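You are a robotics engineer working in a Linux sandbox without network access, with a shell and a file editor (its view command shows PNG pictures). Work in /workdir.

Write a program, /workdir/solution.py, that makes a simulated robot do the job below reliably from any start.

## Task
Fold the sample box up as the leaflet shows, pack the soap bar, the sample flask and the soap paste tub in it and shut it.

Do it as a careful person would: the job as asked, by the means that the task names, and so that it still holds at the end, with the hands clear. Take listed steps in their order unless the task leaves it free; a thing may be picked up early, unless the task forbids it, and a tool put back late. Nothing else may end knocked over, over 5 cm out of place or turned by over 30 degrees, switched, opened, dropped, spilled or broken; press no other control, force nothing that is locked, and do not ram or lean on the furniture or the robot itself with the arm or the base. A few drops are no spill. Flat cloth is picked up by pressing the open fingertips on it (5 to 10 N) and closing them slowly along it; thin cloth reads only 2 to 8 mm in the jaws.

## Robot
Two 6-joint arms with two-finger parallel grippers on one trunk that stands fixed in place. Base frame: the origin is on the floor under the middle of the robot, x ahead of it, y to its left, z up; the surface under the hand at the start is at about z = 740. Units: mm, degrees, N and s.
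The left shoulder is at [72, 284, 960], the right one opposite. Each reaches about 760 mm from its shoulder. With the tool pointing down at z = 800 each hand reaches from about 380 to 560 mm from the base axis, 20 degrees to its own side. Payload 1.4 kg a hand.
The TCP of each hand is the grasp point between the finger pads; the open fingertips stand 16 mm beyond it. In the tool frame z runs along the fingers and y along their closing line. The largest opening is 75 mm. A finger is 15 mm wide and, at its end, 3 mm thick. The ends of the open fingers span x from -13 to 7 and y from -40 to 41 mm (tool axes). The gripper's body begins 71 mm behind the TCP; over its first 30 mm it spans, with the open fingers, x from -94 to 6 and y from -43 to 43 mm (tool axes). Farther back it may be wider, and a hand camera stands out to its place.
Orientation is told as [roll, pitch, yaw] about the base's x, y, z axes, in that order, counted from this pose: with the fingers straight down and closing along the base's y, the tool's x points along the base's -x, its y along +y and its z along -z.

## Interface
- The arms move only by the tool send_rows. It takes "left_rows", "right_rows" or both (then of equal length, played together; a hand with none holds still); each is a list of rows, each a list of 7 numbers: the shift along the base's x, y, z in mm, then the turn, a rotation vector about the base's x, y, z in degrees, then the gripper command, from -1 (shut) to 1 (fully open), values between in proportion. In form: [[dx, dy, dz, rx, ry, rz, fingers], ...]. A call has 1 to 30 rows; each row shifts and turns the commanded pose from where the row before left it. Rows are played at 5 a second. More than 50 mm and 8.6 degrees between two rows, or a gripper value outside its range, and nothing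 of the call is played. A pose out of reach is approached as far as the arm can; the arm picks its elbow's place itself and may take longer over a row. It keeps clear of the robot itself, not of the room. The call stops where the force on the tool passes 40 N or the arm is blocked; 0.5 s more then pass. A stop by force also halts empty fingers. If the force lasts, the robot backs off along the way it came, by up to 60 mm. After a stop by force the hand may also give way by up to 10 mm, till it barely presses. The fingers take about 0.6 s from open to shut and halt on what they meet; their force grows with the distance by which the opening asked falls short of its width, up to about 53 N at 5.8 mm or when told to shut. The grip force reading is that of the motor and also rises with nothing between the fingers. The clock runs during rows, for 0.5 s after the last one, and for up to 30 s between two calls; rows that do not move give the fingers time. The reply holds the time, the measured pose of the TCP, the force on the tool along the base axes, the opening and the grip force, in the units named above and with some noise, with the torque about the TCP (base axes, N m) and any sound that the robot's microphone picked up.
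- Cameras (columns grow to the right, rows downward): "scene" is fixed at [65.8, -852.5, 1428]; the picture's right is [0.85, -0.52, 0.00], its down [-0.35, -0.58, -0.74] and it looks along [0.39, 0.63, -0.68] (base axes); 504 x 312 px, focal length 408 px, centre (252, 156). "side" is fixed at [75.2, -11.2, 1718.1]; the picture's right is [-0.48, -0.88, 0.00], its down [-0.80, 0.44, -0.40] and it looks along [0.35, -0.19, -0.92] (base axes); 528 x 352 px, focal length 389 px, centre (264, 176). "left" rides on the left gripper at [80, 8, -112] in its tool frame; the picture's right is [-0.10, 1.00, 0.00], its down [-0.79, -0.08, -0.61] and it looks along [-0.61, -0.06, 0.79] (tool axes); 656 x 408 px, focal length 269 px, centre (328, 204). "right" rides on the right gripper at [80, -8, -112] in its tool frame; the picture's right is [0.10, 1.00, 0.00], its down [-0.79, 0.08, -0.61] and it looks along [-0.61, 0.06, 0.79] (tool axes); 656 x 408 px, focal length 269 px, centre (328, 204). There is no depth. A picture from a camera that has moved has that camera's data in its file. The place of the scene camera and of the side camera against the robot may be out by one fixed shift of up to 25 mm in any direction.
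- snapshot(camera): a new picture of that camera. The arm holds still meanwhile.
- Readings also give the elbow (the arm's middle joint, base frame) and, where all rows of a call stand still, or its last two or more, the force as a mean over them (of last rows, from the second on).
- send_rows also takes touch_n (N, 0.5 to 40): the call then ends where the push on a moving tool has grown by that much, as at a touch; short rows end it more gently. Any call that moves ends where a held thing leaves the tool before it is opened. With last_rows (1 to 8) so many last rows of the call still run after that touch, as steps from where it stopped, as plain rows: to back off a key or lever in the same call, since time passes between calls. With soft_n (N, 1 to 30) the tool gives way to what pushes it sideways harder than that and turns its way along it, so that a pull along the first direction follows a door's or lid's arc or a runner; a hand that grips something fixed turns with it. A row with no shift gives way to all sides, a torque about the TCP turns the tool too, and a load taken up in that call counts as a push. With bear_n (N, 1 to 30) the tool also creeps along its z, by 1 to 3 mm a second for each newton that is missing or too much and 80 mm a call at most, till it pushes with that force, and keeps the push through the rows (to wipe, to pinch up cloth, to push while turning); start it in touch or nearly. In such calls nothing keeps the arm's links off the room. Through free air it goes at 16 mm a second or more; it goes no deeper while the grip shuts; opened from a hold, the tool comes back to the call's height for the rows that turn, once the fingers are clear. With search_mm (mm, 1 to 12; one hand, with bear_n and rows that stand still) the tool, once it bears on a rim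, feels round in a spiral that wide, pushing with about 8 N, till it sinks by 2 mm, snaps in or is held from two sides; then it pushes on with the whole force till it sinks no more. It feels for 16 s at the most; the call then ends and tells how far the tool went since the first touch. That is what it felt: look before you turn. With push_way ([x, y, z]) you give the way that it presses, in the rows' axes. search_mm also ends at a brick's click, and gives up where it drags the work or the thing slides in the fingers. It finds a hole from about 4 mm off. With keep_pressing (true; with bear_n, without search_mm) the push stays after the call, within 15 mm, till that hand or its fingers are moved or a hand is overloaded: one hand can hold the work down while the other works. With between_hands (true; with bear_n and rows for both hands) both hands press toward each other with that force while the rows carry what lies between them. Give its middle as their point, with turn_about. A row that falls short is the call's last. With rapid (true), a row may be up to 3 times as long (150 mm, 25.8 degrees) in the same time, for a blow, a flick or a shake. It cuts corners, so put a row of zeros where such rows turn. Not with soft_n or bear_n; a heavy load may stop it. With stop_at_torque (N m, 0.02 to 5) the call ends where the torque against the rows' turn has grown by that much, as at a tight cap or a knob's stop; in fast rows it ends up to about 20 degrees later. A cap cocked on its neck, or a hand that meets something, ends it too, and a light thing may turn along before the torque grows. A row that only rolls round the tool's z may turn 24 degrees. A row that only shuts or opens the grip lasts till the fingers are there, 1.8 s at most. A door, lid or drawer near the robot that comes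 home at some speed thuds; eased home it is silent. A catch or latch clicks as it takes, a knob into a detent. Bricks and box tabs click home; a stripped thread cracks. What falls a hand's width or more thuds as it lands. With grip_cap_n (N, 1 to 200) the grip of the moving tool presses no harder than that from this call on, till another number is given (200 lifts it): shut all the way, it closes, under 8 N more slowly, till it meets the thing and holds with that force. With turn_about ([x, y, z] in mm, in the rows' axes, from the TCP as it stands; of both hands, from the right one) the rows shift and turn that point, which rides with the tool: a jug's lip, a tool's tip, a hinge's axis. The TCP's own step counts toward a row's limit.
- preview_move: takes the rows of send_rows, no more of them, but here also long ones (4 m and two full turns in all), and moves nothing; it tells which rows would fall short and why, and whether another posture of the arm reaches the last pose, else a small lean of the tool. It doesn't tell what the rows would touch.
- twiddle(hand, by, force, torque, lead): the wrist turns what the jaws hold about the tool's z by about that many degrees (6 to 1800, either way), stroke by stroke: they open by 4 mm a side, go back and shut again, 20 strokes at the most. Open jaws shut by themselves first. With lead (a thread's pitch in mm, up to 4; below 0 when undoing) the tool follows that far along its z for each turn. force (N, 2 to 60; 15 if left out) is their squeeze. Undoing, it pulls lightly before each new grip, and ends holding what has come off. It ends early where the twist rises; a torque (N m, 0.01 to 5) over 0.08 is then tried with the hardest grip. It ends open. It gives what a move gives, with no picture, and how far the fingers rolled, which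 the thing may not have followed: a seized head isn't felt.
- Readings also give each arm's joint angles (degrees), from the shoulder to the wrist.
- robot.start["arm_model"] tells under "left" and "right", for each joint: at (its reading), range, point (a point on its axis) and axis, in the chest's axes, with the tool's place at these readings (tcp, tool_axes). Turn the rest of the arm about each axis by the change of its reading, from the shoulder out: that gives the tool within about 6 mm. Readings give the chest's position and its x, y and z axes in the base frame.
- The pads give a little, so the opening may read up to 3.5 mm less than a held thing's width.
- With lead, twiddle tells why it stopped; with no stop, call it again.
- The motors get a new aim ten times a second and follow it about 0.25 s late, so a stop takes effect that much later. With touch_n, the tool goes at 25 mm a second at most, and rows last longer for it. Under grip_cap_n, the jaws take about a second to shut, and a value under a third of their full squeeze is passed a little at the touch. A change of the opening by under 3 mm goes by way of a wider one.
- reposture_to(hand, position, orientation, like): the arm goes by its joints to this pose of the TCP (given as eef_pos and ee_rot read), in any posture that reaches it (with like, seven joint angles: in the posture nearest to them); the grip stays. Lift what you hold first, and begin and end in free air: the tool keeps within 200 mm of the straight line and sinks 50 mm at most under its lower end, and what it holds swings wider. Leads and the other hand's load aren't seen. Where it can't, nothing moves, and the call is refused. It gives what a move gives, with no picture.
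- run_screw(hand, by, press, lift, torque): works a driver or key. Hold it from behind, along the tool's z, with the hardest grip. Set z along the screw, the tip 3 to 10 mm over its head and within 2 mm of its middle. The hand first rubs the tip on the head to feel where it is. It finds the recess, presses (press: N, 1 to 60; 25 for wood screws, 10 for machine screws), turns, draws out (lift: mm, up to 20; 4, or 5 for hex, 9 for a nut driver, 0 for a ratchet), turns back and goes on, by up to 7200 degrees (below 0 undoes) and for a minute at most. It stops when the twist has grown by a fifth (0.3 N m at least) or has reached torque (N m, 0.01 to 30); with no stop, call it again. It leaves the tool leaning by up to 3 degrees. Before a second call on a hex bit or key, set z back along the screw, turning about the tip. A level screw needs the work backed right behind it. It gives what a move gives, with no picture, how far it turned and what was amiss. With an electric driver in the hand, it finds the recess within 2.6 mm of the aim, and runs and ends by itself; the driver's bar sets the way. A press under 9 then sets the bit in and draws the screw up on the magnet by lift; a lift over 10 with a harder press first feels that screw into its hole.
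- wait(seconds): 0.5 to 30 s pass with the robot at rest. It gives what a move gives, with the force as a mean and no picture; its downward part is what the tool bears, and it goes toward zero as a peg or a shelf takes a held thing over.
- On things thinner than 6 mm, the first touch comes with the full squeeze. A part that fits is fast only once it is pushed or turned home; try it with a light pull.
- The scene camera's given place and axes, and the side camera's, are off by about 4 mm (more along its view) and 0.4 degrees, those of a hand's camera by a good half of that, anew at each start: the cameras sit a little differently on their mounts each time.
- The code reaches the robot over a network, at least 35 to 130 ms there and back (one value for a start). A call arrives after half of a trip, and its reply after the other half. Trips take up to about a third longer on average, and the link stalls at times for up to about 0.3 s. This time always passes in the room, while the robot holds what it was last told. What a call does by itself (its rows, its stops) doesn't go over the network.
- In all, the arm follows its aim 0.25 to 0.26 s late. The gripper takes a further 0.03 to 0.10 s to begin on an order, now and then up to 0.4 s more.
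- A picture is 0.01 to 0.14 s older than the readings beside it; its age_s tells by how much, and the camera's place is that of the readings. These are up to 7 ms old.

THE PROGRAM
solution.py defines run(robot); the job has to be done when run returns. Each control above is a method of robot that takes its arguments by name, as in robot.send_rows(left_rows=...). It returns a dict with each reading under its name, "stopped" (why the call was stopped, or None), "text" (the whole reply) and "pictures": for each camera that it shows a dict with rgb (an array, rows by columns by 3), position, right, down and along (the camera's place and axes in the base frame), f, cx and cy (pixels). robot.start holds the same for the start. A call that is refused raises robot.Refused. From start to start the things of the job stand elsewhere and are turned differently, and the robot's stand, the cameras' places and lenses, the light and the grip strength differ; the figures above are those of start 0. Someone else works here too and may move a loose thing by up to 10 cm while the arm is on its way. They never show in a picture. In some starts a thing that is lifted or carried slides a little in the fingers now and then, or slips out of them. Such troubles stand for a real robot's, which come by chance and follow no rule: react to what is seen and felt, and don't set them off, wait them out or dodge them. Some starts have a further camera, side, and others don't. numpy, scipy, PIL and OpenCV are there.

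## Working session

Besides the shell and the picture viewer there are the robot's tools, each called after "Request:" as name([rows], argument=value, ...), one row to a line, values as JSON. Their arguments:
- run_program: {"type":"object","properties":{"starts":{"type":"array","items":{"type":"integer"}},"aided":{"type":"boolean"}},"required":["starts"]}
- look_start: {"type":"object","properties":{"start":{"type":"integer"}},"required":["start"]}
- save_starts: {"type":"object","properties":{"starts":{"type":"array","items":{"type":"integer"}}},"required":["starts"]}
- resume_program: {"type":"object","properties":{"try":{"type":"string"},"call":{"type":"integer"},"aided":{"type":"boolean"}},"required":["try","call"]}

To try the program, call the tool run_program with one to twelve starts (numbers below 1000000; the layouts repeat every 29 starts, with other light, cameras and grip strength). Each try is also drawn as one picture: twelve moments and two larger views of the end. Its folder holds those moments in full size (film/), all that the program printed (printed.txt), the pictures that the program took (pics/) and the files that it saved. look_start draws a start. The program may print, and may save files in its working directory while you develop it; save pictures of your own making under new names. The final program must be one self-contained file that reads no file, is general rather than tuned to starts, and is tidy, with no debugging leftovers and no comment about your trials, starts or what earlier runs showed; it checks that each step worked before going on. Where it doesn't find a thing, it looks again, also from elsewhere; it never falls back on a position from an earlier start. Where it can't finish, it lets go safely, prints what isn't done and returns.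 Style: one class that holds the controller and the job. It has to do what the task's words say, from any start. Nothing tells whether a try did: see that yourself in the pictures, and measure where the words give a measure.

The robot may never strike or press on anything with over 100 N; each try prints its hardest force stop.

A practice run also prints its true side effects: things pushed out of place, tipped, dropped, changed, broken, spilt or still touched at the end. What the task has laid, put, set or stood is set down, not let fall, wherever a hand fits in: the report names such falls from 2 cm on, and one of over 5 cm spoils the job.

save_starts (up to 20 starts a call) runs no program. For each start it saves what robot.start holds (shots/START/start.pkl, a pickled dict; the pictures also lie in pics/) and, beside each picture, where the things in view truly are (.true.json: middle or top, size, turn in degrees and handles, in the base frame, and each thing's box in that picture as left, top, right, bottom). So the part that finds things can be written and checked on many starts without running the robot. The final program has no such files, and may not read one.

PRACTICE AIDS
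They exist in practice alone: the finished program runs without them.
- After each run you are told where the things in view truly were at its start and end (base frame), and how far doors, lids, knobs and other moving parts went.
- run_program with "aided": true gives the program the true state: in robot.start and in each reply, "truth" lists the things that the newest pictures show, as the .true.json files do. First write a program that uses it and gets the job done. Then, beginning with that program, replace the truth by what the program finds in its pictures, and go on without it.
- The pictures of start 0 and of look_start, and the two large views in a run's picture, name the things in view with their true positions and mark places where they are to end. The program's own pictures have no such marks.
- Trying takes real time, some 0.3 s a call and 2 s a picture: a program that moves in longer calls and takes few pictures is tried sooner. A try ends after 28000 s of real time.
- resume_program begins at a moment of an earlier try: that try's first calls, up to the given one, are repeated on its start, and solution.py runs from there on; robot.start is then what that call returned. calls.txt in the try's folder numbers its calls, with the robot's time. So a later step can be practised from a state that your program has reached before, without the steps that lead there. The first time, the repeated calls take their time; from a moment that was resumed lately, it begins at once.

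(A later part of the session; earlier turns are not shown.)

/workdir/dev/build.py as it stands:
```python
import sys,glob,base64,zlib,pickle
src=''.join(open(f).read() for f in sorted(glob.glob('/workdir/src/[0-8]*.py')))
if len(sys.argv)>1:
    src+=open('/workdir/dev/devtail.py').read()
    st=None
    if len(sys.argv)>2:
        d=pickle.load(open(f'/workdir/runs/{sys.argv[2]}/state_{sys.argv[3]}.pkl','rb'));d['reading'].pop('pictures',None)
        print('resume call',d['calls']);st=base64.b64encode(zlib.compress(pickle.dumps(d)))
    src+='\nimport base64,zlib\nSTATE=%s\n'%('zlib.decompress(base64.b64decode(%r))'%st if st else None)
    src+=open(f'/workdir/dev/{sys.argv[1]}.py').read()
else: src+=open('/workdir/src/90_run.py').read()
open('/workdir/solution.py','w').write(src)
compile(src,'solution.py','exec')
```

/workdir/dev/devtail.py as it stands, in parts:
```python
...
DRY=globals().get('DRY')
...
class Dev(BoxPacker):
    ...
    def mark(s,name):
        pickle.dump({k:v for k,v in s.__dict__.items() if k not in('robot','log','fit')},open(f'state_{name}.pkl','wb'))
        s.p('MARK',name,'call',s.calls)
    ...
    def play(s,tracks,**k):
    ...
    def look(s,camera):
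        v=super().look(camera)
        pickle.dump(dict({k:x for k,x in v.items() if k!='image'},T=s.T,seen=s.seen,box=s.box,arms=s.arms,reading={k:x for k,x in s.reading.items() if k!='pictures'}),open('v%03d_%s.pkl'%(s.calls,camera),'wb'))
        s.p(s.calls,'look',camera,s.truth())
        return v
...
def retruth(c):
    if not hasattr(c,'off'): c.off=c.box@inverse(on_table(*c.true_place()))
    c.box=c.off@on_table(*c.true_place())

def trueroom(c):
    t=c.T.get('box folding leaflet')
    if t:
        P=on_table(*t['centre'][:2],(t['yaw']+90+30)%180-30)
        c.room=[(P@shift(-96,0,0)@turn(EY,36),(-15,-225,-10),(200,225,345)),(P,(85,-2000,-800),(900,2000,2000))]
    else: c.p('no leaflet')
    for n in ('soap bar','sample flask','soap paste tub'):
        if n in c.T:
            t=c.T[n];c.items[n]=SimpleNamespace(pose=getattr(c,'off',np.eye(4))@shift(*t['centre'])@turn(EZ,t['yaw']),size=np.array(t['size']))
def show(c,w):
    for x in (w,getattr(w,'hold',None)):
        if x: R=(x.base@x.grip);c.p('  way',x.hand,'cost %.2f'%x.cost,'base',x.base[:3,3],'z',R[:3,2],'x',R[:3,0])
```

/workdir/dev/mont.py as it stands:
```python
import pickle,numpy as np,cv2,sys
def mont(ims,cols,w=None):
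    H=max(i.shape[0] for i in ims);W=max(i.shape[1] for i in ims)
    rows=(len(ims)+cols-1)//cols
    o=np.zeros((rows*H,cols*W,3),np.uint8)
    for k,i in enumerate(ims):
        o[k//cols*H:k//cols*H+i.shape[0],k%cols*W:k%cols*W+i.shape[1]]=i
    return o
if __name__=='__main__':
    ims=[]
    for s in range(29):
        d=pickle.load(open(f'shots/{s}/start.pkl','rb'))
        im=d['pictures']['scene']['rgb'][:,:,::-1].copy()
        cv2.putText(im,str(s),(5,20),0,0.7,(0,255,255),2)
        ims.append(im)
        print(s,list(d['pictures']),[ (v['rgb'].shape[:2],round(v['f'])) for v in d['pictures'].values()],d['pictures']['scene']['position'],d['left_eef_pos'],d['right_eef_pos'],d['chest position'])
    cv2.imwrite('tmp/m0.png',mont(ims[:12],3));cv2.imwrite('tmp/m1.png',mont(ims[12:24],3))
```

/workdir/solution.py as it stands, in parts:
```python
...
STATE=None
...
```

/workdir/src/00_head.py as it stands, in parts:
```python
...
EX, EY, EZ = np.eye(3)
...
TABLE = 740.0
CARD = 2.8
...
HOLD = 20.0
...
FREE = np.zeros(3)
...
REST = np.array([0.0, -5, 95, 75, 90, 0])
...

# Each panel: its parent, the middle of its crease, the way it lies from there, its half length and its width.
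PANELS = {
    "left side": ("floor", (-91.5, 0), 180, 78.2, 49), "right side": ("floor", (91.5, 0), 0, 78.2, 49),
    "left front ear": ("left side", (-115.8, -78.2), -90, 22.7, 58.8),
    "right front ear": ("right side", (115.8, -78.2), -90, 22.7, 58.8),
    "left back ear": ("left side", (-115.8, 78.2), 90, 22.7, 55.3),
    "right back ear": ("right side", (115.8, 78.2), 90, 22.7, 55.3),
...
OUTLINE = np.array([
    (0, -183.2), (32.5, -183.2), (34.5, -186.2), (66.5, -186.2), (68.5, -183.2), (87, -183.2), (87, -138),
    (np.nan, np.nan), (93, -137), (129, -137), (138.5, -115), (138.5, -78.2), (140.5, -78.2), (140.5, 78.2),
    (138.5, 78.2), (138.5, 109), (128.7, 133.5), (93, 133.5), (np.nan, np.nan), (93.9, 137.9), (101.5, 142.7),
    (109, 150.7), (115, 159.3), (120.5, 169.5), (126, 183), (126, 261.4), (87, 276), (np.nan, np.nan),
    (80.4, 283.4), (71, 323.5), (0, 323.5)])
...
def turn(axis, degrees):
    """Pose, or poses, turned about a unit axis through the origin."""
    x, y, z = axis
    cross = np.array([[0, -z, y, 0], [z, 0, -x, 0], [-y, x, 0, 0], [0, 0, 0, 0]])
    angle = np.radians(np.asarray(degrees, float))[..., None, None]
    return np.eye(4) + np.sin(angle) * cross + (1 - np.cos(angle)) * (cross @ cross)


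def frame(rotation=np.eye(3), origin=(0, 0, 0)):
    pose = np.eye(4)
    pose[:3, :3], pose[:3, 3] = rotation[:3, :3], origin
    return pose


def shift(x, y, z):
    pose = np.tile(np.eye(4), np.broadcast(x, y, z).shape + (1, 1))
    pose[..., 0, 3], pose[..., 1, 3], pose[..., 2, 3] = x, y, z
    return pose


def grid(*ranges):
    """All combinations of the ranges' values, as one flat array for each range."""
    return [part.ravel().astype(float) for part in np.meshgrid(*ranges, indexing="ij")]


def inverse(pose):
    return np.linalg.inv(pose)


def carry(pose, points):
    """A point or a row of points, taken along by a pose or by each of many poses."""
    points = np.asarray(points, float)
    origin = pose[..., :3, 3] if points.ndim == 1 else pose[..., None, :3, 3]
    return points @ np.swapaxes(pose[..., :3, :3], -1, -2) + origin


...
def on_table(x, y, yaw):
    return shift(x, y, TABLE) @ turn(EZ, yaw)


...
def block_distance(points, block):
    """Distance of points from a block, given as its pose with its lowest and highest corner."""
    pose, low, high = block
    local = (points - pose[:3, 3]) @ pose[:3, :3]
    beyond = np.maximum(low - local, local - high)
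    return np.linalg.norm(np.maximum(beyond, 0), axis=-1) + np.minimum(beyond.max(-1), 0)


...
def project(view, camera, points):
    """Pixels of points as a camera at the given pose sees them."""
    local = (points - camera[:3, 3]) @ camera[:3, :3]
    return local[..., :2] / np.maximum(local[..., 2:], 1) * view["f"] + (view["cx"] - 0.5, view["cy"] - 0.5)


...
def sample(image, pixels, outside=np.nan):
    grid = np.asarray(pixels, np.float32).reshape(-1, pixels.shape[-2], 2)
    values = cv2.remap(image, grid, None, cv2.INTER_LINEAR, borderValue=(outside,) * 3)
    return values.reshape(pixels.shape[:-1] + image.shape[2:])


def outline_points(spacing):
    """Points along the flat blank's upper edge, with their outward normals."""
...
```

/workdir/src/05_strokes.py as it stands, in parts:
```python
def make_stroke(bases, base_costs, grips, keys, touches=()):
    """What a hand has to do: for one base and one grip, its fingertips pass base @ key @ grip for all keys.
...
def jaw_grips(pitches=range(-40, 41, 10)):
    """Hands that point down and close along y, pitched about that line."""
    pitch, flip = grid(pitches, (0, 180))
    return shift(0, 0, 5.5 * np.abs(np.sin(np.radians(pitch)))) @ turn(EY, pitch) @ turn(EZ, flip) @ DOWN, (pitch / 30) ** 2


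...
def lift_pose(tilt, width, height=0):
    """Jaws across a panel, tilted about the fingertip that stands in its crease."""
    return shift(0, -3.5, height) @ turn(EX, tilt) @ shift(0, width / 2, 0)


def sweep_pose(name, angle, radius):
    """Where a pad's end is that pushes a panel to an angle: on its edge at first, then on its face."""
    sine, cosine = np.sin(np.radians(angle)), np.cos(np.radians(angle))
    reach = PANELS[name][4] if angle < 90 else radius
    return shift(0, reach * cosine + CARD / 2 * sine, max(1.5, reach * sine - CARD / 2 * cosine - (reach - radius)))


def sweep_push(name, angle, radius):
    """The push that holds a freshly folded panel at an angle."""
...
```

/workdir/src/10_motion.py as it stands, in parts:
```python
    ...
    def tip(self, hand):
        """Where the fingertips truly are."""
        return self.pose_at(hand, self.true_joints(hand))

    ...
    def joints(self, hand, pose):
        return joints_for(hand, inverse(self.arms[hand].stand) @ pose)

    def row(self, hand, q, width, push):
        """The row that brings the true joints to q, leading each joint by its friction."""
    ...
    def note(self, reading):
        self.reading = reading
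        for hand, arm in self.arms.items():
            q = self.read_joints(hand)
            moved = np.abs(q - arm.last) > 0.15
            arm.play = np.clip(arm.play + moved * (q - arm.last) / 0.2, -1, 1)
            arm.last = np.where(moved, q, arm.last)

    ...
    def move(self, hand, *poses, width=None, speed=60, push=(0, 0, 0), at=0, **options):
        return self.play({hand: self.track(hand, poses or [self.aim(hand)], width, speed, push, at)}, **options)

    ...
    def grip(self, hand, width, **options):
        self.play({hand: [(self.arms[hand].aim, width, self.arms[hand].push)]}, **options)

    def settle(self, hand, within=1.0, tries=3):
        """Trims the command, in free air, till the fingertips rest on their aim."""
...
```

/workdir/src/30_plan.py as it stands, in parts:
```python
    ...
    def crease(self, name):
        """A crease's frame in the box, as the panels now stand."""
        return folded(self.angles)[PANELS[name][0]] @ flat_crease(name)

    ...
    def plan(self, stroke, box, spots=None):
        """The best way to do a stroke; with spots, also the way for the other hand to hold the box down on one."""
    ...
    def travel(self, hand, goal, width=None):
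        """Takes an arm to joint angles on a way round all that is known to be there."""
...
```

View /workdir/tmp/m.png

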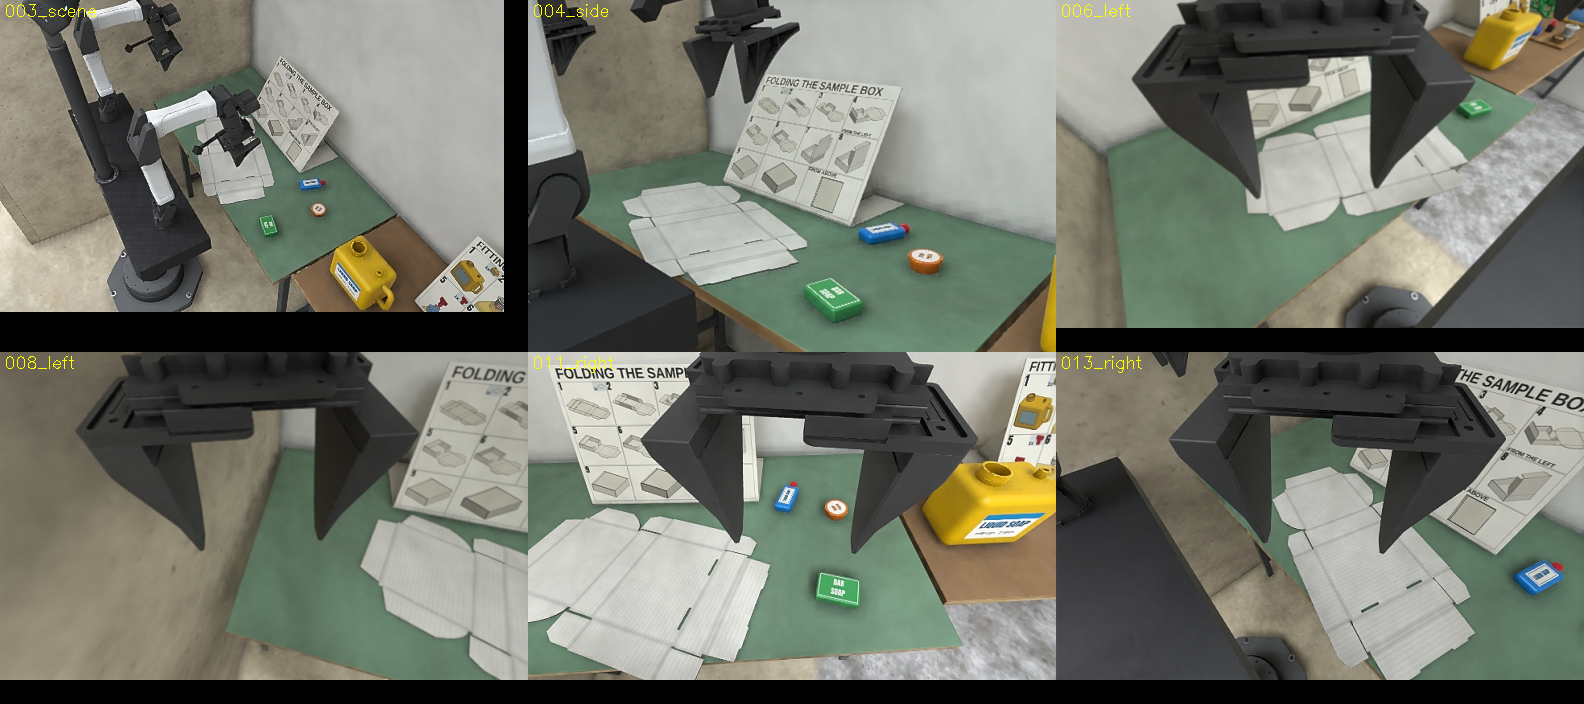

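```bash
cd /workdir && cat > dev/s1.py <<'E'
import sys,pickle;sys.path.insert(0,'dev')
exec(open('src/00_head.py').read())
from mont import mont
TR=pickle.load(open('dev/true.pkl','rb'))
for k in range(0,29,2):
    st=pickle.load(open(f'shots/{k}/start.pkl','rb'));x,y,yaw,T=TR[k]
    print(k,st['left_eef_pos'],st['right_eef_pos'],end=' ')
    for n in ('scene',):
        v=st['pictures'][n];P=frame(np.c_[v["right"],v["down"],v["along"]],v["position"]);im=v['rgb'].astype(np.float32)
        hsv=cv2.cvtColor(v['rgb'],cv2.COLOR_RGB2HSV_FULL).astype(np.float32)
        g=(im[...,1]>1.2*im[...,0])&(im[...,1]>1.05*im[...,2])&(im[...,1]>50)
        print(np.round(v['position']).astype(int),'mat',np.median(im[g],0).astype(int),'card',np.median(sample(im,project(v,P,carry(on_table(x,y,yaw),np.random.uniform(-90,90,(50,3))*(1,1,0)))),0).astype(int),end=' ')
        for nm,off in (('soap bar',(28,0,11)),('sample flask',(-42,0,10)),('soap paste tub',(24,0,10))):
            t=T[nm];print(np.nan_to_num(sample(im,project(v,P,carry(shift(*t['centre'])@turn(EZ,t['yaw']),[off])))[0]).astype(int),end='')
    print()
E
python3 dev/s1.py
```

```text
0 [268.6, -20.3, 974.2] [311.2, -394.8, 949.4] [  66 -852 1428] mat [ 85 109  90] card [169 169 164] [ 60 125  75][ 72 101 100][76 97 81]
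2 [249.0, 304.9, 1003.6] [266.9, 43.6, 950.4] [ 961   45 1435] mat [ 97 119  94] card [175 167 155] [ 55 142  73][35 69 87][204 115  54]
4 [273.1, -16.6, 978.9] [338.7, -430.4, 950.0] [ -114 -1147  2064] mat [ 86 110  91] card [170 170 166] [ 56 131  75][173 190 206][ 96 100  81]
6 [309.8, 118.0, 980.2] [301.2, -138.3, 1016.1] [ 682 -916 1622] mat [104 174 105] card [223 211 197] [ 80 172  95][ 77 121 176][135 128  97]
8 [340.6, 199.3, 948.8] [318.5, -89.7, 950.1] [ 707 -626 1074] mat [ 98 122  99] card [171 169 158] [ 71 151  84][203 204 197][212 195 179]
10 [334.6, 213.5, 950.4] [305.2, -129.3, 950.1] [  373 -1215  1867] mat [80 98 79] card [42 41 40] [106 148 109][169 177 188][128  86  64]
12 [318.0, 459.0, 950.4] [268.3, 38.1, 950.6] [ 994   31 1322] mat [104 128 103] card [183 174 166] [ 88 112  84][154 178 211][102 122 100]
14 [298.9, 145.8, 1020.7] [323.7, -74.7, 950.3] [ 520 -865 1642] mat [102 124  97] card [188 178 164] [ 65 142  76][137 175 217][171 105  62]
16 [299.7, 148.8, 1021.2] [310.6, -117.6, 949.9] [ 722 -622 1333] mat [77 99 70] card [156 145 129] [ 52 106  56][190 183 168][194 179 161]
18 [320.3, 101.1, 951.9] [336.7, -203.9, 949.3] [ 970 -760 1636] mat [ 97 119  93] card [170 165 151] [ 95 152  99][ 81 110 109][ 96 115  91]
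20 [292.4, 158.9, 1010.1] [344.7, -496.7, 950.5] [ 790 -904 1699] mat [ 79 141  79] card [192 177 161] [ 61 149  75][124 141 168][117 106  78]
22 [363.1, 160.3, 950.6] [306.1, -131.5, 949.7] [  353 -1269  1843] mat [ 90 112  92] card [120 118 113] [ 82 105  84][ 89 114 103][102 104  84]
24 [308.6, 123.4, 949.6] [306.1, -127.9, 1000.6] [ 660 -623 1373] mat [ 96 117  88] card [195 185 166] [ 65 160  80][126 131 124][ 86 102  76]
26 [269.8, 355.0, 975.7] [267.2, 43.9, 974.9] [ 969  -47 1342] mat [ 73 139  70] card [199 176 148] [114 130  92][105 115  83][103 114  80]
28 [347.7, 187.6, 949.2] [308.8, -119.2, 949.7] [ 654 -498 1490] mat [ 61 117  61] card [167 151 130] [ 80 128  73][31 66 88][78 86 65]
```

```bash
cd /workdir && cat > dev/s2.py <<'E'
import sys,pickle;sys.path.insert(0,'dev')
exec(open('src/00_head.py').read())
from mont import mont
TR=pickle.load(open('dev/true.pkl','rb'))
ims=[]
for k in (1,2,8,12,15,22,23,25,26):
    st=pickle.load(open(f'shots/{k}/start.pkl','rb'));x,y,yaw,T=TR[k]
    t=T['box folding leaflet'];P=on_table(*t['centre'][:2],t['yaw']+90)
    Y,X=np.meshgrid(np.arange(600,-700,-2.5),np.arange(200,-550,-2.5))
    pts=carry(P,np.c_[X.ravel(),Y.ravel(),0*X.ravel()]).reshape(*X.shape,3)
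    acc=[]
    for n,v in st['pictures'].items():
        C=frame(np.c_[v["right"],v["down"],v["along"]],v["position"]);im=v['rgb'].astype(np.float32)
        if n=='scene':
            o=np.nan_to_num(sample(im,project(v,C,pts))).astype(np.uint8)[...,::-1].copy()
            f=lambda X,Y:(int((600-Y)/2.5),int((200-X)/2.5))
            cv2.rectangle(o,f(100,490),f(-455,-580),(0,0,255));cv2.rectangle(o,f(96,210),f(-96,-210),(255,0,0))
            B=inverse(P)@on_table(x,y,yaw)
            for p in carry(B,outline_points(6)[0]): o[f(*p[:2])[::-1]]=(255,0,255)
            ims.append(o)
cv2.imwrite('tmp/m.png',mont(ims,3))
E
python3 dev/s2.py
```

```text
(no output)
```

View /workdir/tmp/m.png

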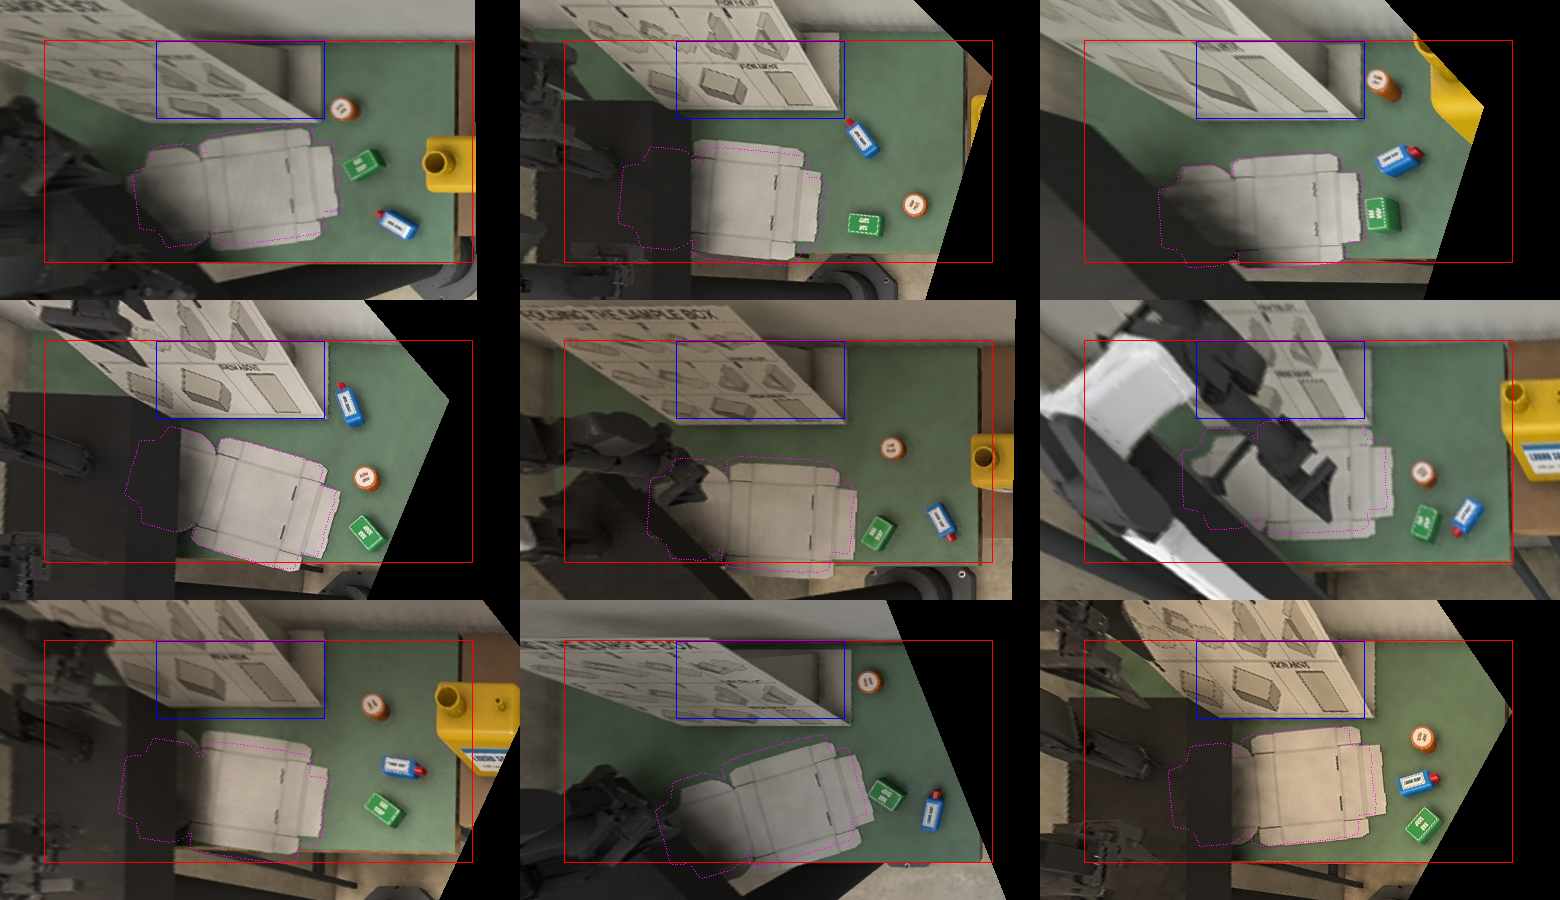

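```bash
cd /workdir && cat > src/03_vision.py <<'E'
def greenness(image):
    shade = np.log(image + 4)
    return shade[..., 1] - (shade[..., 0] + shade[..., 2]) / 2


def is_mat(image):
    red, green, blue = np.moveaxis(image, -1, 0)
    return (greenness(image) > 0.115) & (green > 1.04 * red) & (green > blue) & (green > 35)


def is_card(image):
    return (np.abs(greenness(image)) < 0.08) & (image.min(-1) > 95) & (image.max(-1) < 1.5 * image.min(-1))


def plan_view(views, test):
    """Map of the table's plane, in cells round the robot, of how often the views pass a colour test there."""
    cells = np.moveaxis(np.mgrid[-MAP:MAP + 1, -MAP:MAP + 1], 0, -1) * CELL
    points = np.dstack([cells, np.full(cells.shape[:2], TABLE)])
    return np.sum([sample(test(cv2.GaussianBlur(view["image"], (0, 0), 1)).astype(np.float32),
                          project(view, view["pose"], points), 0) for view in views], 0)


def stencil(corners, yaw):
    """Signed distance (mm, above zero inside) from a turned polygon, in the cells of a plan view."""
    reach = int(np.linalg.norm(corners, axis=1).max() / CELL) + 8
    mask = np.zeros((2 * reach + 1,) * 2, np.uint8)
    spots = (corners @ turn(EZ, yaw)[:2, :2].T / CELL + reach)[:, ::-1]
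    cv2.fillPoly(mask, [np.int32(spots * 16)], 1, shift=4)
    return (cv2.distanceTransform(mask, cv2.DIST_L2, 3) - cv2.distanceTransform(1 - mask, cv2.DIST_L2, 3)) * CELL


def best_place(score, yaws):
    """The place (x, y, yaw) where a score map, made for each yaw, is highest."""
    peaks = [(cv2.minMaxLoc(score(yaw)), yaw) for yaw in yaws]
    (_, _, _, (column, line)), yaw = max(peaks, key=lambda peak: peak[0][1])
    return np.array([(line - MAP) * CELL, (column - MAP) * CELL, yaw], float)


def correlate(plan, kernel):
    return cv2.filter2D(plan.astype(np.float32), -1, kernel.astype(np.float32), borderType=cv2.BORDER_CONSTANT)


def find_table(views):
    """Place of the mat, given as that of the leaflet which stands on it."""
    mat = np.minimum(plan_view(views, is_mat), 1)

    def score(yaw):
        depth = stencil(MAT, yaw)
        return correlate(mat, (depth > 0) * (1 + np.clip(1.2 - depth / 30, 0, 1)))

    return best_place(score, best_place(score, range(-120, 121, 4))[2] + np.arange(-3, 3.1))


def find_blank(views, table):
    """Rough place of the flat blank."""
    mat, card = plan_view(views, is_mat), plan_view(views, is_card)
    half = OUTLINE[~np.isnan(OUTLINE[:, 0])]
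    x, y = grid(*[np.arange(-MAP, MAP + 1) * CELL] * 2)
    free = block_distance(np.c_[x, y, x * 0 + TABLE], (table, (-460, -400, -1), (-180, 400, 1))).reshape(mat.shape) < 0

    def score(yaw):
        depth = stencil(np.r_[half, half[::-1] * (-1, 1)], yaw)
        rim = np.clip(1.2 - np.abs(depth) / 30, 0, 1)
        return free * (correlate(mat, np.where(depth > 0, -1, rim)) + correlate(card, np.where(depth > 0, 0.1 + rim, -rim) / 2))

    return best_place(score, best_place(score, range(-180, 180, 6))[2] + np.arange(-4, 4.1))


E
python3 - <<'E'
s=open('/workdir/src/00_head.py').read()
s=s.replace("# Each panel:","""CELL, MAP = 7, 170
# The free part of the mat, from the middle of the leaflet; x points to the wall behind it.
MAT = np.array([(100, -545), (100, -210), (-96, -210), (-96, 210), (100, 210), (100, 535), (-450, 535), (-450, -545)], float)
# Each panel:""")
open('/workdir/src/00_head.py','w').write(s)
E
cat > dev/lib.py <<'E'
import sys,pickle,glob,time,os;sys.path.insert(0,'/workdir/dev')
exec(compile(''.join(open(f).read() for f in sorted(glob.glob('/workdir/src/[0-8]*.py'))),'src','exec'))
open('/workdir/src','r') if 0 else None
from mont import mont
np.set_printoptions(precision=1, suppress=True, linewidth=200)
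TR=pickle.load(open('/workdir/dev/true.pkl','rb'))
def startviews(k):
    st=pickle.load(open(f'/workdir/shots/{k}/start.pkl','rb'))
    return st,{n:dict(v,image=v['rgb'].astype(np.float32),pose=frame(np.c_[v["right"],v["down"],v["along"]],v["position"])) for n,v in st['pictures'].items()}
E
cat > dev/s3.py <<'E'
exec(open('dev/lib.py').read())
ims=[];out=[]
for k in range(29):
    st,V=startviews(k);x,y,yaw,T=TR[k];t0=time.time()
    vs=[v for n,v in V.items() if n!='side']
    tb=find_table(vs);b=find_blank(vs,on_table(*tb))
    t=T.get('box folding leaflet')
    # scene-only, registered on the blank
    tb1=find_table([V['scene']]);b1=find_blank([V['scene']],on_table(*tb1));tb1[:2]+=np.array([x,y])-b1[:2]
    print(k,tb,tb1,'blank err',b-(x,y,yaw),b1-(x,y,yaw),'leaflet err',(tb-(*t['centre'][:2],t['yaw']+90),tb1-(*t['centre'][:2],t['yaw']+90)) if t else '','%.1f'%(time.time()-t0))
    out.append(tb1)
pickle.dump(out,open('dev/tables.pkl','wb'))
E
python3 dev/s3.py
```

```text
0 [ 651. -126.    0.] [ 639.3 -125.7    0. ] blank err [-16.3  20.7  -6.3] [11.7 -0.3 -0.3] leaflet err  2.4
1 [462. 350.  45.] [468.3 353.1  46. ] blank err [-13.3   3.9   0.8] [-13.3  -3.1   0.8] leaflet err (array([-8., -7.,  0.]), array([-1.7, -3.9,  1. ])) 2.5
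2 [210. 602.  90.] [221.  583.6  90. ] blank err [-144.    25.4 -180.7] [-11.   18.4  -0.7] leaflet err (array([-44.,  17.,   0.]), array([-33. ,  -1.4,   0. ])) 2.3
3 [742. 224.   0.] [740.1 214.7   0. ] blank err [ -82.1  114.3 -174.5] [ 8.9 -4.7 -1.5] leaflet err  2.5
4 [742. -91.  -1.] [736.7 -75.4   0. ] blank err [12.3 -8.6 -0.5] [-8.7  5.4 -0.5] leaflet err  2.2
5 [ 728. -126.    0.] [743.9 -69.1   0. ] blank err [-8.9 -7.9 -0.2] [-15.9  -7.9  -0.2] leaflet err  2.5
6 [581. 329.  46.] [568.  322.4  46. ] blank err [ 6.   6.6 -1.8] [13.  13.6  0.2] leaflet err  2.2
7 [574. 294.  39.] [535.  290.7  46. ] blank err [ -3.  -10.7   0. ] [ -3.  -10.7   0. ] leaflet err  2.4
8 [469. 357.  45.] [480.5 341.2  44. ] blank err [-4.5  1.8  1.3] [-11.5   8.8  -0.7] leaflet err (array([-7.,  3.,  1.]), array([  4.5, -12.8,   0. ])) 2.2
9 [539. 392.  45.] [541.4 362.6  45. ] blank err [-2.4 22.4 -0. ] [-2.4 29.4 -0. ] leaflet err  2.6
10 [644. 224.  -1.] [641.  223.8   0. ] blank err [ 3.   7.2 -2.4] [-11.    0.2  -0.4] leaflet err  2.2
11 [581. 385.  44.] [573.8 397.4  46. ] blank err [  0.2 -19.4   0.1] [  0.2 -19.4   0.1] leaflet err  2.4
12 [245. 581.  89.] [232.9 585.5  90. ] blank err [12.1 -4.5  0. ] [12.1 -4.5  0. ] leaflet err (array([15., -3., -3.]), array([ 2.9,  1.5, -2. ])) 2.2
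13 [581. 287.  41.] [545.6 271.9  46. ] blank err [0.4 1.1 0.7] [ 7.4  1.1 -1.3] leaflet err  2.4
14 [546. 378.  44.] [536.8 362.3  45. ] blank err [2.2 8.7 1.4] [ 2.2 15.7 -0.6] leaflet err  2.2
15 [518. 378.  44.] [502.9 396.7  46. ] blank err [  8.1 -11.7   4.4] [ -5.9 -18.7  -0.6] leaflet err (array([  5., -15.,  -1.]), array([-10.1,   3.7,   1. ])) 2.4
16 [504. 322.  45.] [496.3 332.6  45. ] blank err [-6.3 -3.6  0.6] [ -6.3 -10.6   0.6] leaflet err  2.1
17 [714. 147.  -2.] [679.7 162.4   2. ] blank err [13.3  5.6  0.3] [13.3 12.6  0.3] leaflet err  2.4
18 [595. 301.  45.] [585.3 324.   44. ] blank err [  9.7 -16.    0.3] [  9.7 -16.    0.3] leaflet err  2.2
19 [637. 357.  42.] [608.3 362.7  45. ] blank err [ 0.7 22.3 -0.9] [ 0.7 22.3 -0.9] leaflet err  2.4
20 [567. 399.  46.] [572.9 393.1  46. ] blank err [-12.9   5.9  -0.4] [-12.9  -1.1  -0.4] leaflet err  2.1
21 [574. 350.  46.] [572.4 322.9  45. ] blank err [ 1.6 27.1 -0.6] [ 1.6 27.1 -0.6] leaflet err  2.4
22 [462. 350.  45.] [471.6 365.7  44. ] blank err [ 39.4  19.3 -80.7] [ -2.6 -22.7  -0.7] leaflet err (array([ -5., -14.,   2.]), array([4.6, 1.7, 1. ])) 2.1
23 [238. 602.  91.] [225.4 577.7  90. ] blank err [12.6 24.3 -2. ] [-1.4 31.3 -1. ] leaflet err (array([ 8., 19.,  0.]), array([-4.6, -5.3, -1. ])) 2.4
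24 [574. 364.  36.] [513.8 321.9  45. ] blank err [ 4.2 14.1 -0.8] [11.2  7.1 -0.8] leaflet err  2.1
25 [532. 371.  42.] [510.8 375.2  48. ] blank err [  7.2 -11.2  -3.4] [  0.2 -25.2  -0.4] leaflet err (array([ 23., -14.,  -3.]), array([ 1.8, -9.8,  3. ])) 2.5
26 [280. 595.  94.] [241.9 584.6  90. ] blank err [24.1  3.4 -2.6] [24.1  3.4 -0.6] leaflet err (array([45.,  4.,  4.]), array([ 6.9, -6.4,  0. ])) 2.2
27 [294. 588.  91.] [279.4 586.4  90. ] blank err [14.6  1.6  0.2] [14.6  1.6  0.2] leaflet err  2.5
28 [518. 448.  48.] [538.7 446.5  45. ] blank err [-20.7  15.5  -0.6] [-20.7   8.5   1.4] leaflet err  2.2
```

```bash
cd /workdir && cat > src/40_fold.py <<'E'
    # ---- folding

    def place_of(self, way, key):
        return self.box @ way.base @ key @ way.grip

    def go(self, way, *keys, push=FREE, at=0, **options):
        """Moves along keys of a stroke; the push acts so far along the last key's y."""
        return self.move(way.hand, *(self.place_of(way, key) for key in keys), at=at * np.sign(way.grip[1, 1]),
                         push=(self.box @ way.base)[:3, :3] @ push, **options)

    def follow(self, way, keys, **options):
        """Plays keys of a stroke, one a row."""
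        rows = [(self.joints(way.hand, self.place_of(way, key)), width, np.r_[(self.box @ way.base)[:3, :3] @ push, 0])
                for key, width, push in keys]
        return self.play({way.hand: rows}, **options)

    def reached(self, way):
        """The key of a stroke at which the hand truly is."""
        return inverse(self.box @ way.base) @ self.tip(way.hand) @ inverse(way.grip)

    def come_to(self, way, key, width):
        self.travel(way.hand, self.joints(way.hand, self.place_of(way, key)), width)

    def hold_down(self, hold):
        self.come_to(hold, shift(0, 0, 25), 0)
        self.go(hold, shift(0, 0, 1), speed=40)
        self.go(hold, push=-HOLD * EZ)

    def let_up(self, hold):
        self.go(hold)
        self.go(hold, shift(0, 0, 25), speed=40)
        self.travel(hold.hand, REST)

    def along(self, name, reach):
        """Bases along a crease, with their costs."""
        places = np.linspace(-reach, reach, 5)
        return self.crease(name) @ shift(places, 0, 0), (places / 100) ** 2

    def flat_spots(self, name):
        """Places where a finger can hold the blank down while a panel is folded, the nearest the cheapest."""
        x, y = grid((-45, 0, 45), (-105, -45, 0, 45, 105, 160, 205, 250))
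        spots = np.c_[x, y, np.full(len(x), CARD)]
        spots = spots[(y > -80) | (self.angles["front wall"] < 5) & ("front" not in name)]
        away = np.linalg.norm(spots - self.crease(name)[:3, 3], axis=1)
        return np.c_[spots, (away / 200) ** 2]

    def lift_stroke(self, name, tilt):
        width = PANELS[name][4] + 12
        keys = [(lift_pose(0, width, 30), width, FREE), (lift_pose(0, width), width, -28 * EZ),
                (lift_pose(tilt, width - 14), width, -28 * EZ)]
        return make_stroke(*self.along(name, 50), jaw_grips(range(-30, 31, 10)), keys, (name,))

    def lift(self, name, way, tilt):
        width = PANELS[name][4] + 12
        self.come_to(way, lift_pose(0, width, 30), width)
        self.go(way, shift(0, -2, 0) @ lift_pose(-3, width, 8), speed=30)
        self.settle(way.hand, 2.5)
        self.go(way, shift(0, -2, 0) @ lift_pose(-3, width), speed=20)
        self.go(way, push=-28 * EZ, at=-20)
        self.grip(way.hand, 0, grip_cap_n=20)
        width = self.reading[way.hand + "_width"]
        if width > PANELS[name][4] - 6:
            self.go(way, *(lift_pose(part, width) for part in np.linspace(0, tilt, 4)), push=-28 * EZ, at=-width / 2, speed=25)
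            width = self.reading[way.hand + "_width"]
        self.go(way, width=PANELS[name][4] + 15, grip_cap_n=200)
        self.go(way, lift_pose(tilt / 2, PANELS[name][4] + 15, 40))
        return width > PANELS[name][4] - 8

    def sweep_stroke(self, name, angle):
        length = PANELS[name][4]
        grips, costs = jaw_grips()
        leans = np.array([-5, -15, -25])
        grips = (turn(EX, leans)[:, None] @ shift(0, -length / 2 - 6, 0) @ grips).reshape(-1, 4, 4)
        keys = [(shift(0, length + 6, height), length + 12, FREE) for height in (35, 2)]
        keys += [(sweep_pose(name, part, length - 15), length + 12, sweep_push(name, part, length - 15)) for part in (90, angle)]
        return make_stroke(*self.along(name, 50), (grips, ((leans[:, None] / 40) ** 2 + costs).ravel()), keys, (name,))

    def sweep(self, name, way, angle, seconds):
        length = PANELS[name][4]
        radius = length - 15

        def arc(angles, share=1):
            return [(sweep_pose(name, a, radius), length + 12, part * sweep_push(name, a, radius)) for a, part in np.broadcast(angles, share)]

        self.come_to(way, shift(0, length + 6, 35), length + 12)
        self.go(way, shift(0, length + 6, 2), speed=40)
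        self.settle(way.hand, 2)
        self.go(way, sweep_pose(name, 12, radius), speed=20)
        for chunk in np.array_split(np.arange(12, angle - 9, 4), 5):
            self.follow(way, arc(chunk))
        aim = chunk[-1]
        for _ in range(4):
            _, y, z = self.reached(way)[:3, 3]
            miss = angle - (np.degrees(np.arctan2(z, y)) % 360 + 1)
            if miss < 2.5:
                break
            aim += min(miss, 15)
            self.follow(way, arc([aim - min(miss, 15) / 2, aim]))
        self.note(self.robot.wait(seconds=seconds))
        self.follow(way, arc(np.linspace(aim, 80, 10), np.linspace(1, 0, 10)))
        self.go(way, shift(0, 8, length + 20))

E
cat >> dev/devtail.py <<'E'
def setroom(c,tb):
    P=c.table=on_table(*tb)
    c.room=[(P@shift(-96,0,0)@turn(EY,36),(-10,-225,-10),(200,225,345)),(P,(85,-2000,-800),(900,2000,2000)),(P,(-2000,520,-800),(900,2000,2000)),(P,(-400,-900,-800),(900,-545,180))]
def trueangles(c):
    for n in PANELS:
        if n in c.T: c.angles[n]=c.T[n]['now']
def upd(c,cam='scene'):
    if cam: c.look(cam)
    retruth(c);trueroom(c)
    if not DRY: trueangles(c)
E
sed -i "s/    else: c.p('no leaflet')//" dev/devtail.py
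sed -i 's/^REST = .*/REST = np.array([12.0, -12, 95, 80, 90, 0])/' src/00_head.py
cat > dev/f1.py <<'E'
def run(robot):
    c=Dev(robot,STATE);setroom(c,(733,-80,0));upd(c,None)
    for n,tilt in (('left side',25),('right side',35)):
        w=c.plan(c.lift_stroke(n,tilt),c.box);show(c,w)
        c.p(c.lift(n,w,tilt));c.travel(w.hand,REST);upd(c)
        w=c.plan(c.sweep_stroke(n,140),c.box,c.flat_spots(n));show(c,w)
        c.hold_down(w.hold);c.sweep(n,w,140,10);c.look(w.hand);c.travel(w.hand,REST);c.let_up(w.hold);upd(c)
        c.mark(n[0])
E
python3 dev/build.py f1 027_start4 cal; python3 dev/dry.py 4; grep way tmp/dry/log.txt
```

```text
resume call 38
dry ok 1s
  way right cost 0.01 base [-91.5   0.    1.4] z [ 0.  0. -1.] x [-0. -1.  0.]
  way right cost 1.18 base [-91.5 -25.    1.4] z [ 0.1 -0.  -1. ] x [-0. -1.  0.]
  way left cost 1.10 base [  0.  160.    2.8] z [ 0.2 -0.3 -0.9] x [-1.  -0.  -0.2]
  way right cost 0.11 base [91.5  0.   1.4] z [-0.   0.2 -1. ] x [-0.  -1.  -0.2]
  way right cost 1.20 base [ 91.5 -25.    1.4] z [-0.1  0.2 -1. ] x [-0.  -1.  -0.2]
  way left cost 0.99 base [-45.  105.    2.8] z [ 0.3 -0.2 -0.9] x [-0.5 -0.9  0. ]
```

Request:
resume_program(try="027_start4", call=38, aided=true)

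```text
start 4: the program ran to its end; ended at 219 s after 65 calls; force stops 1, the hardest at 40 N; side effects: none; picture: runs/028_start4/film.png
truly, at the start (base frame, mm): sample box middle [429.0, -103.0, 741.0], turned -19.0 degrees; soap bar middle [389.0, -431.0, 751.0], turned -106.0 degrees; sample box inside top [429.0, -102.0, 743.0], turned -19.0 degrees; sample flask middle [642.0, -351.0, 750.0], turned -21.0 degrees; soap paste tub middle [586.0, -465.0, 750.0], turned 20.0 degrees; sample box left side middle [319.0, -67.0, 741.0], turned to 0.0 degrees (shut 90.0, open 0.0); sample box left back ear middle [352.0, 34.0, 741.0], turned to 0.0 degrees (shut 90.0, open 0.0); sample box inner wall middle [377.0, -257.0, 741.0], turned to 0.0 degrees (shut 90.0, open 0.0); sample box left front ear middle [285.0, -168.0, 741.0], turned to -0.0 degrees (shut 90.0, open 0.0); sample box wall top middle [386.0, -231.0, 741.0], turned to -0.0 degrees (shut 90.0, open 0.0); sample box left lid wing middle [395.0, 130.0, 741.0], turned to 0.0 degrees (shut 90.0, open 0.0); sample box back wall middle [462.0, -3.0, 741.0], turned to -0.0 degrees (shut 90.0, open 0.0); sample box front wall middle [395.0, -204.0, 741.0], turned to -0.0 degrees (shut 90.0, open 0.0); sample box right front ear middle [505.0, -242.0, 741.0], turned to -0.0 degrees (shut 90.0, open 0.0); sample box lid middle [495.0, 93.0, 741.0], turned to 0.0 degrees (shut 90.0, open 0.0); sample box right side middle [539.0, -140.0, 741.0], turned to 0.0 degrees (shut 90.0, open 0.0)
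truly, at the end (base frame, mm): sample box middle [415.0, -90.0, 742.0], turned -25.0 degrees; soap bar middle [389.0, -431.0, 751.0], turned -106.0 degrees; sample box inside top [416.0, -88.0, 743.0], turned -25.0 degrees; sample flask middle [642.0, -351.0, 750.0], turned -21.0 degrees; soap paste tub middle [586.0, -465.0, 750.0], turned 20.0 degrees; sample box inner wall middle [348.0, -237.0, 742.0], turned to -0.0 degrees (shut 90.0, open 0.0); sample box wall top middle [359.0, -212.0, 742.0], turned to 0.2 degrees (shut 90.0, open 0.0); sample box front wall middle [371.0, -187.0, 742.0], turned to -0.1 degrees (shut 90.0, open 0.0); sample box left front ear middle [265.0, -139.0, 742.0], turned to 0.0 degrees (shut 90.0, open 0.0); sample box left lid wing middle [407.0, 145.0, 742.0], turned to 0.0 degrees (shut 90.0, open 0.0); sample box right front ear middle [476.0, -236.0, 743.0], turned to 0.0 degrees (shut 90.0, open 0.0); sample box left side middle [310.0, -41.0, 742.0], turned to 0.2 degrees (shut 90.0, open 0.0); sample box left back ear middle [354.0, 55.0, 742.0], turned to 0.6 degrees (shut 90.0, open 0.0); sample box lid flap middle [542.0, 186.0, 742.0], turned to 0.0 degrees (shut 90.0, open 0.0); sample box lid middle [502.0, 98.0, 741.0], turned to 0.0 degrees (shut 90.0, open 0.0); sample box right side middle [521.0, -138.0, 743.0], turned to 4.4 degrees (shut 90.0, open 0.0)
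truly, parts that move: sample box left side turns from 90 (shut) to 0 (open) degrees: 0 at the start, 0 to 0.2 on the way, 0.2 at the end; sample box left back ear turns from 90 (shut) to 0 (open) degrees: 0 at the start, 0 to 3.5 on the way, 0.6 at the end; sample box inner wall turns from 90 (shut) to 0 (open) degrees: 0 at the start, 0 to 0 on the way, -0 at the end; sample box left front ear turns from 90 (shut) to 0 (open) degrees: -0 at the start, -0 to 0.1 on the way, 0 at the end; sample box wall top turns from 90 (shut) to 0 (open) degrees: -0 at the start, -0 to 0.4 on the way, 0.2 at the end; sample box left lid wing turns from 90 (shut) to 0 (open) degrees: 0 at the start, 0 to 0 on the way, 0 at the end; sample box back wall turns from 90 (shut) to 0 (open) degrees: -0 at the start, -0 to 3.7 on the way, 0 at the end; sample box front wall turns from 90 (shut) to 0 (open) degrees: -0 at the start, -0.1 to 0.2 on the way, -0.1 at the end
```

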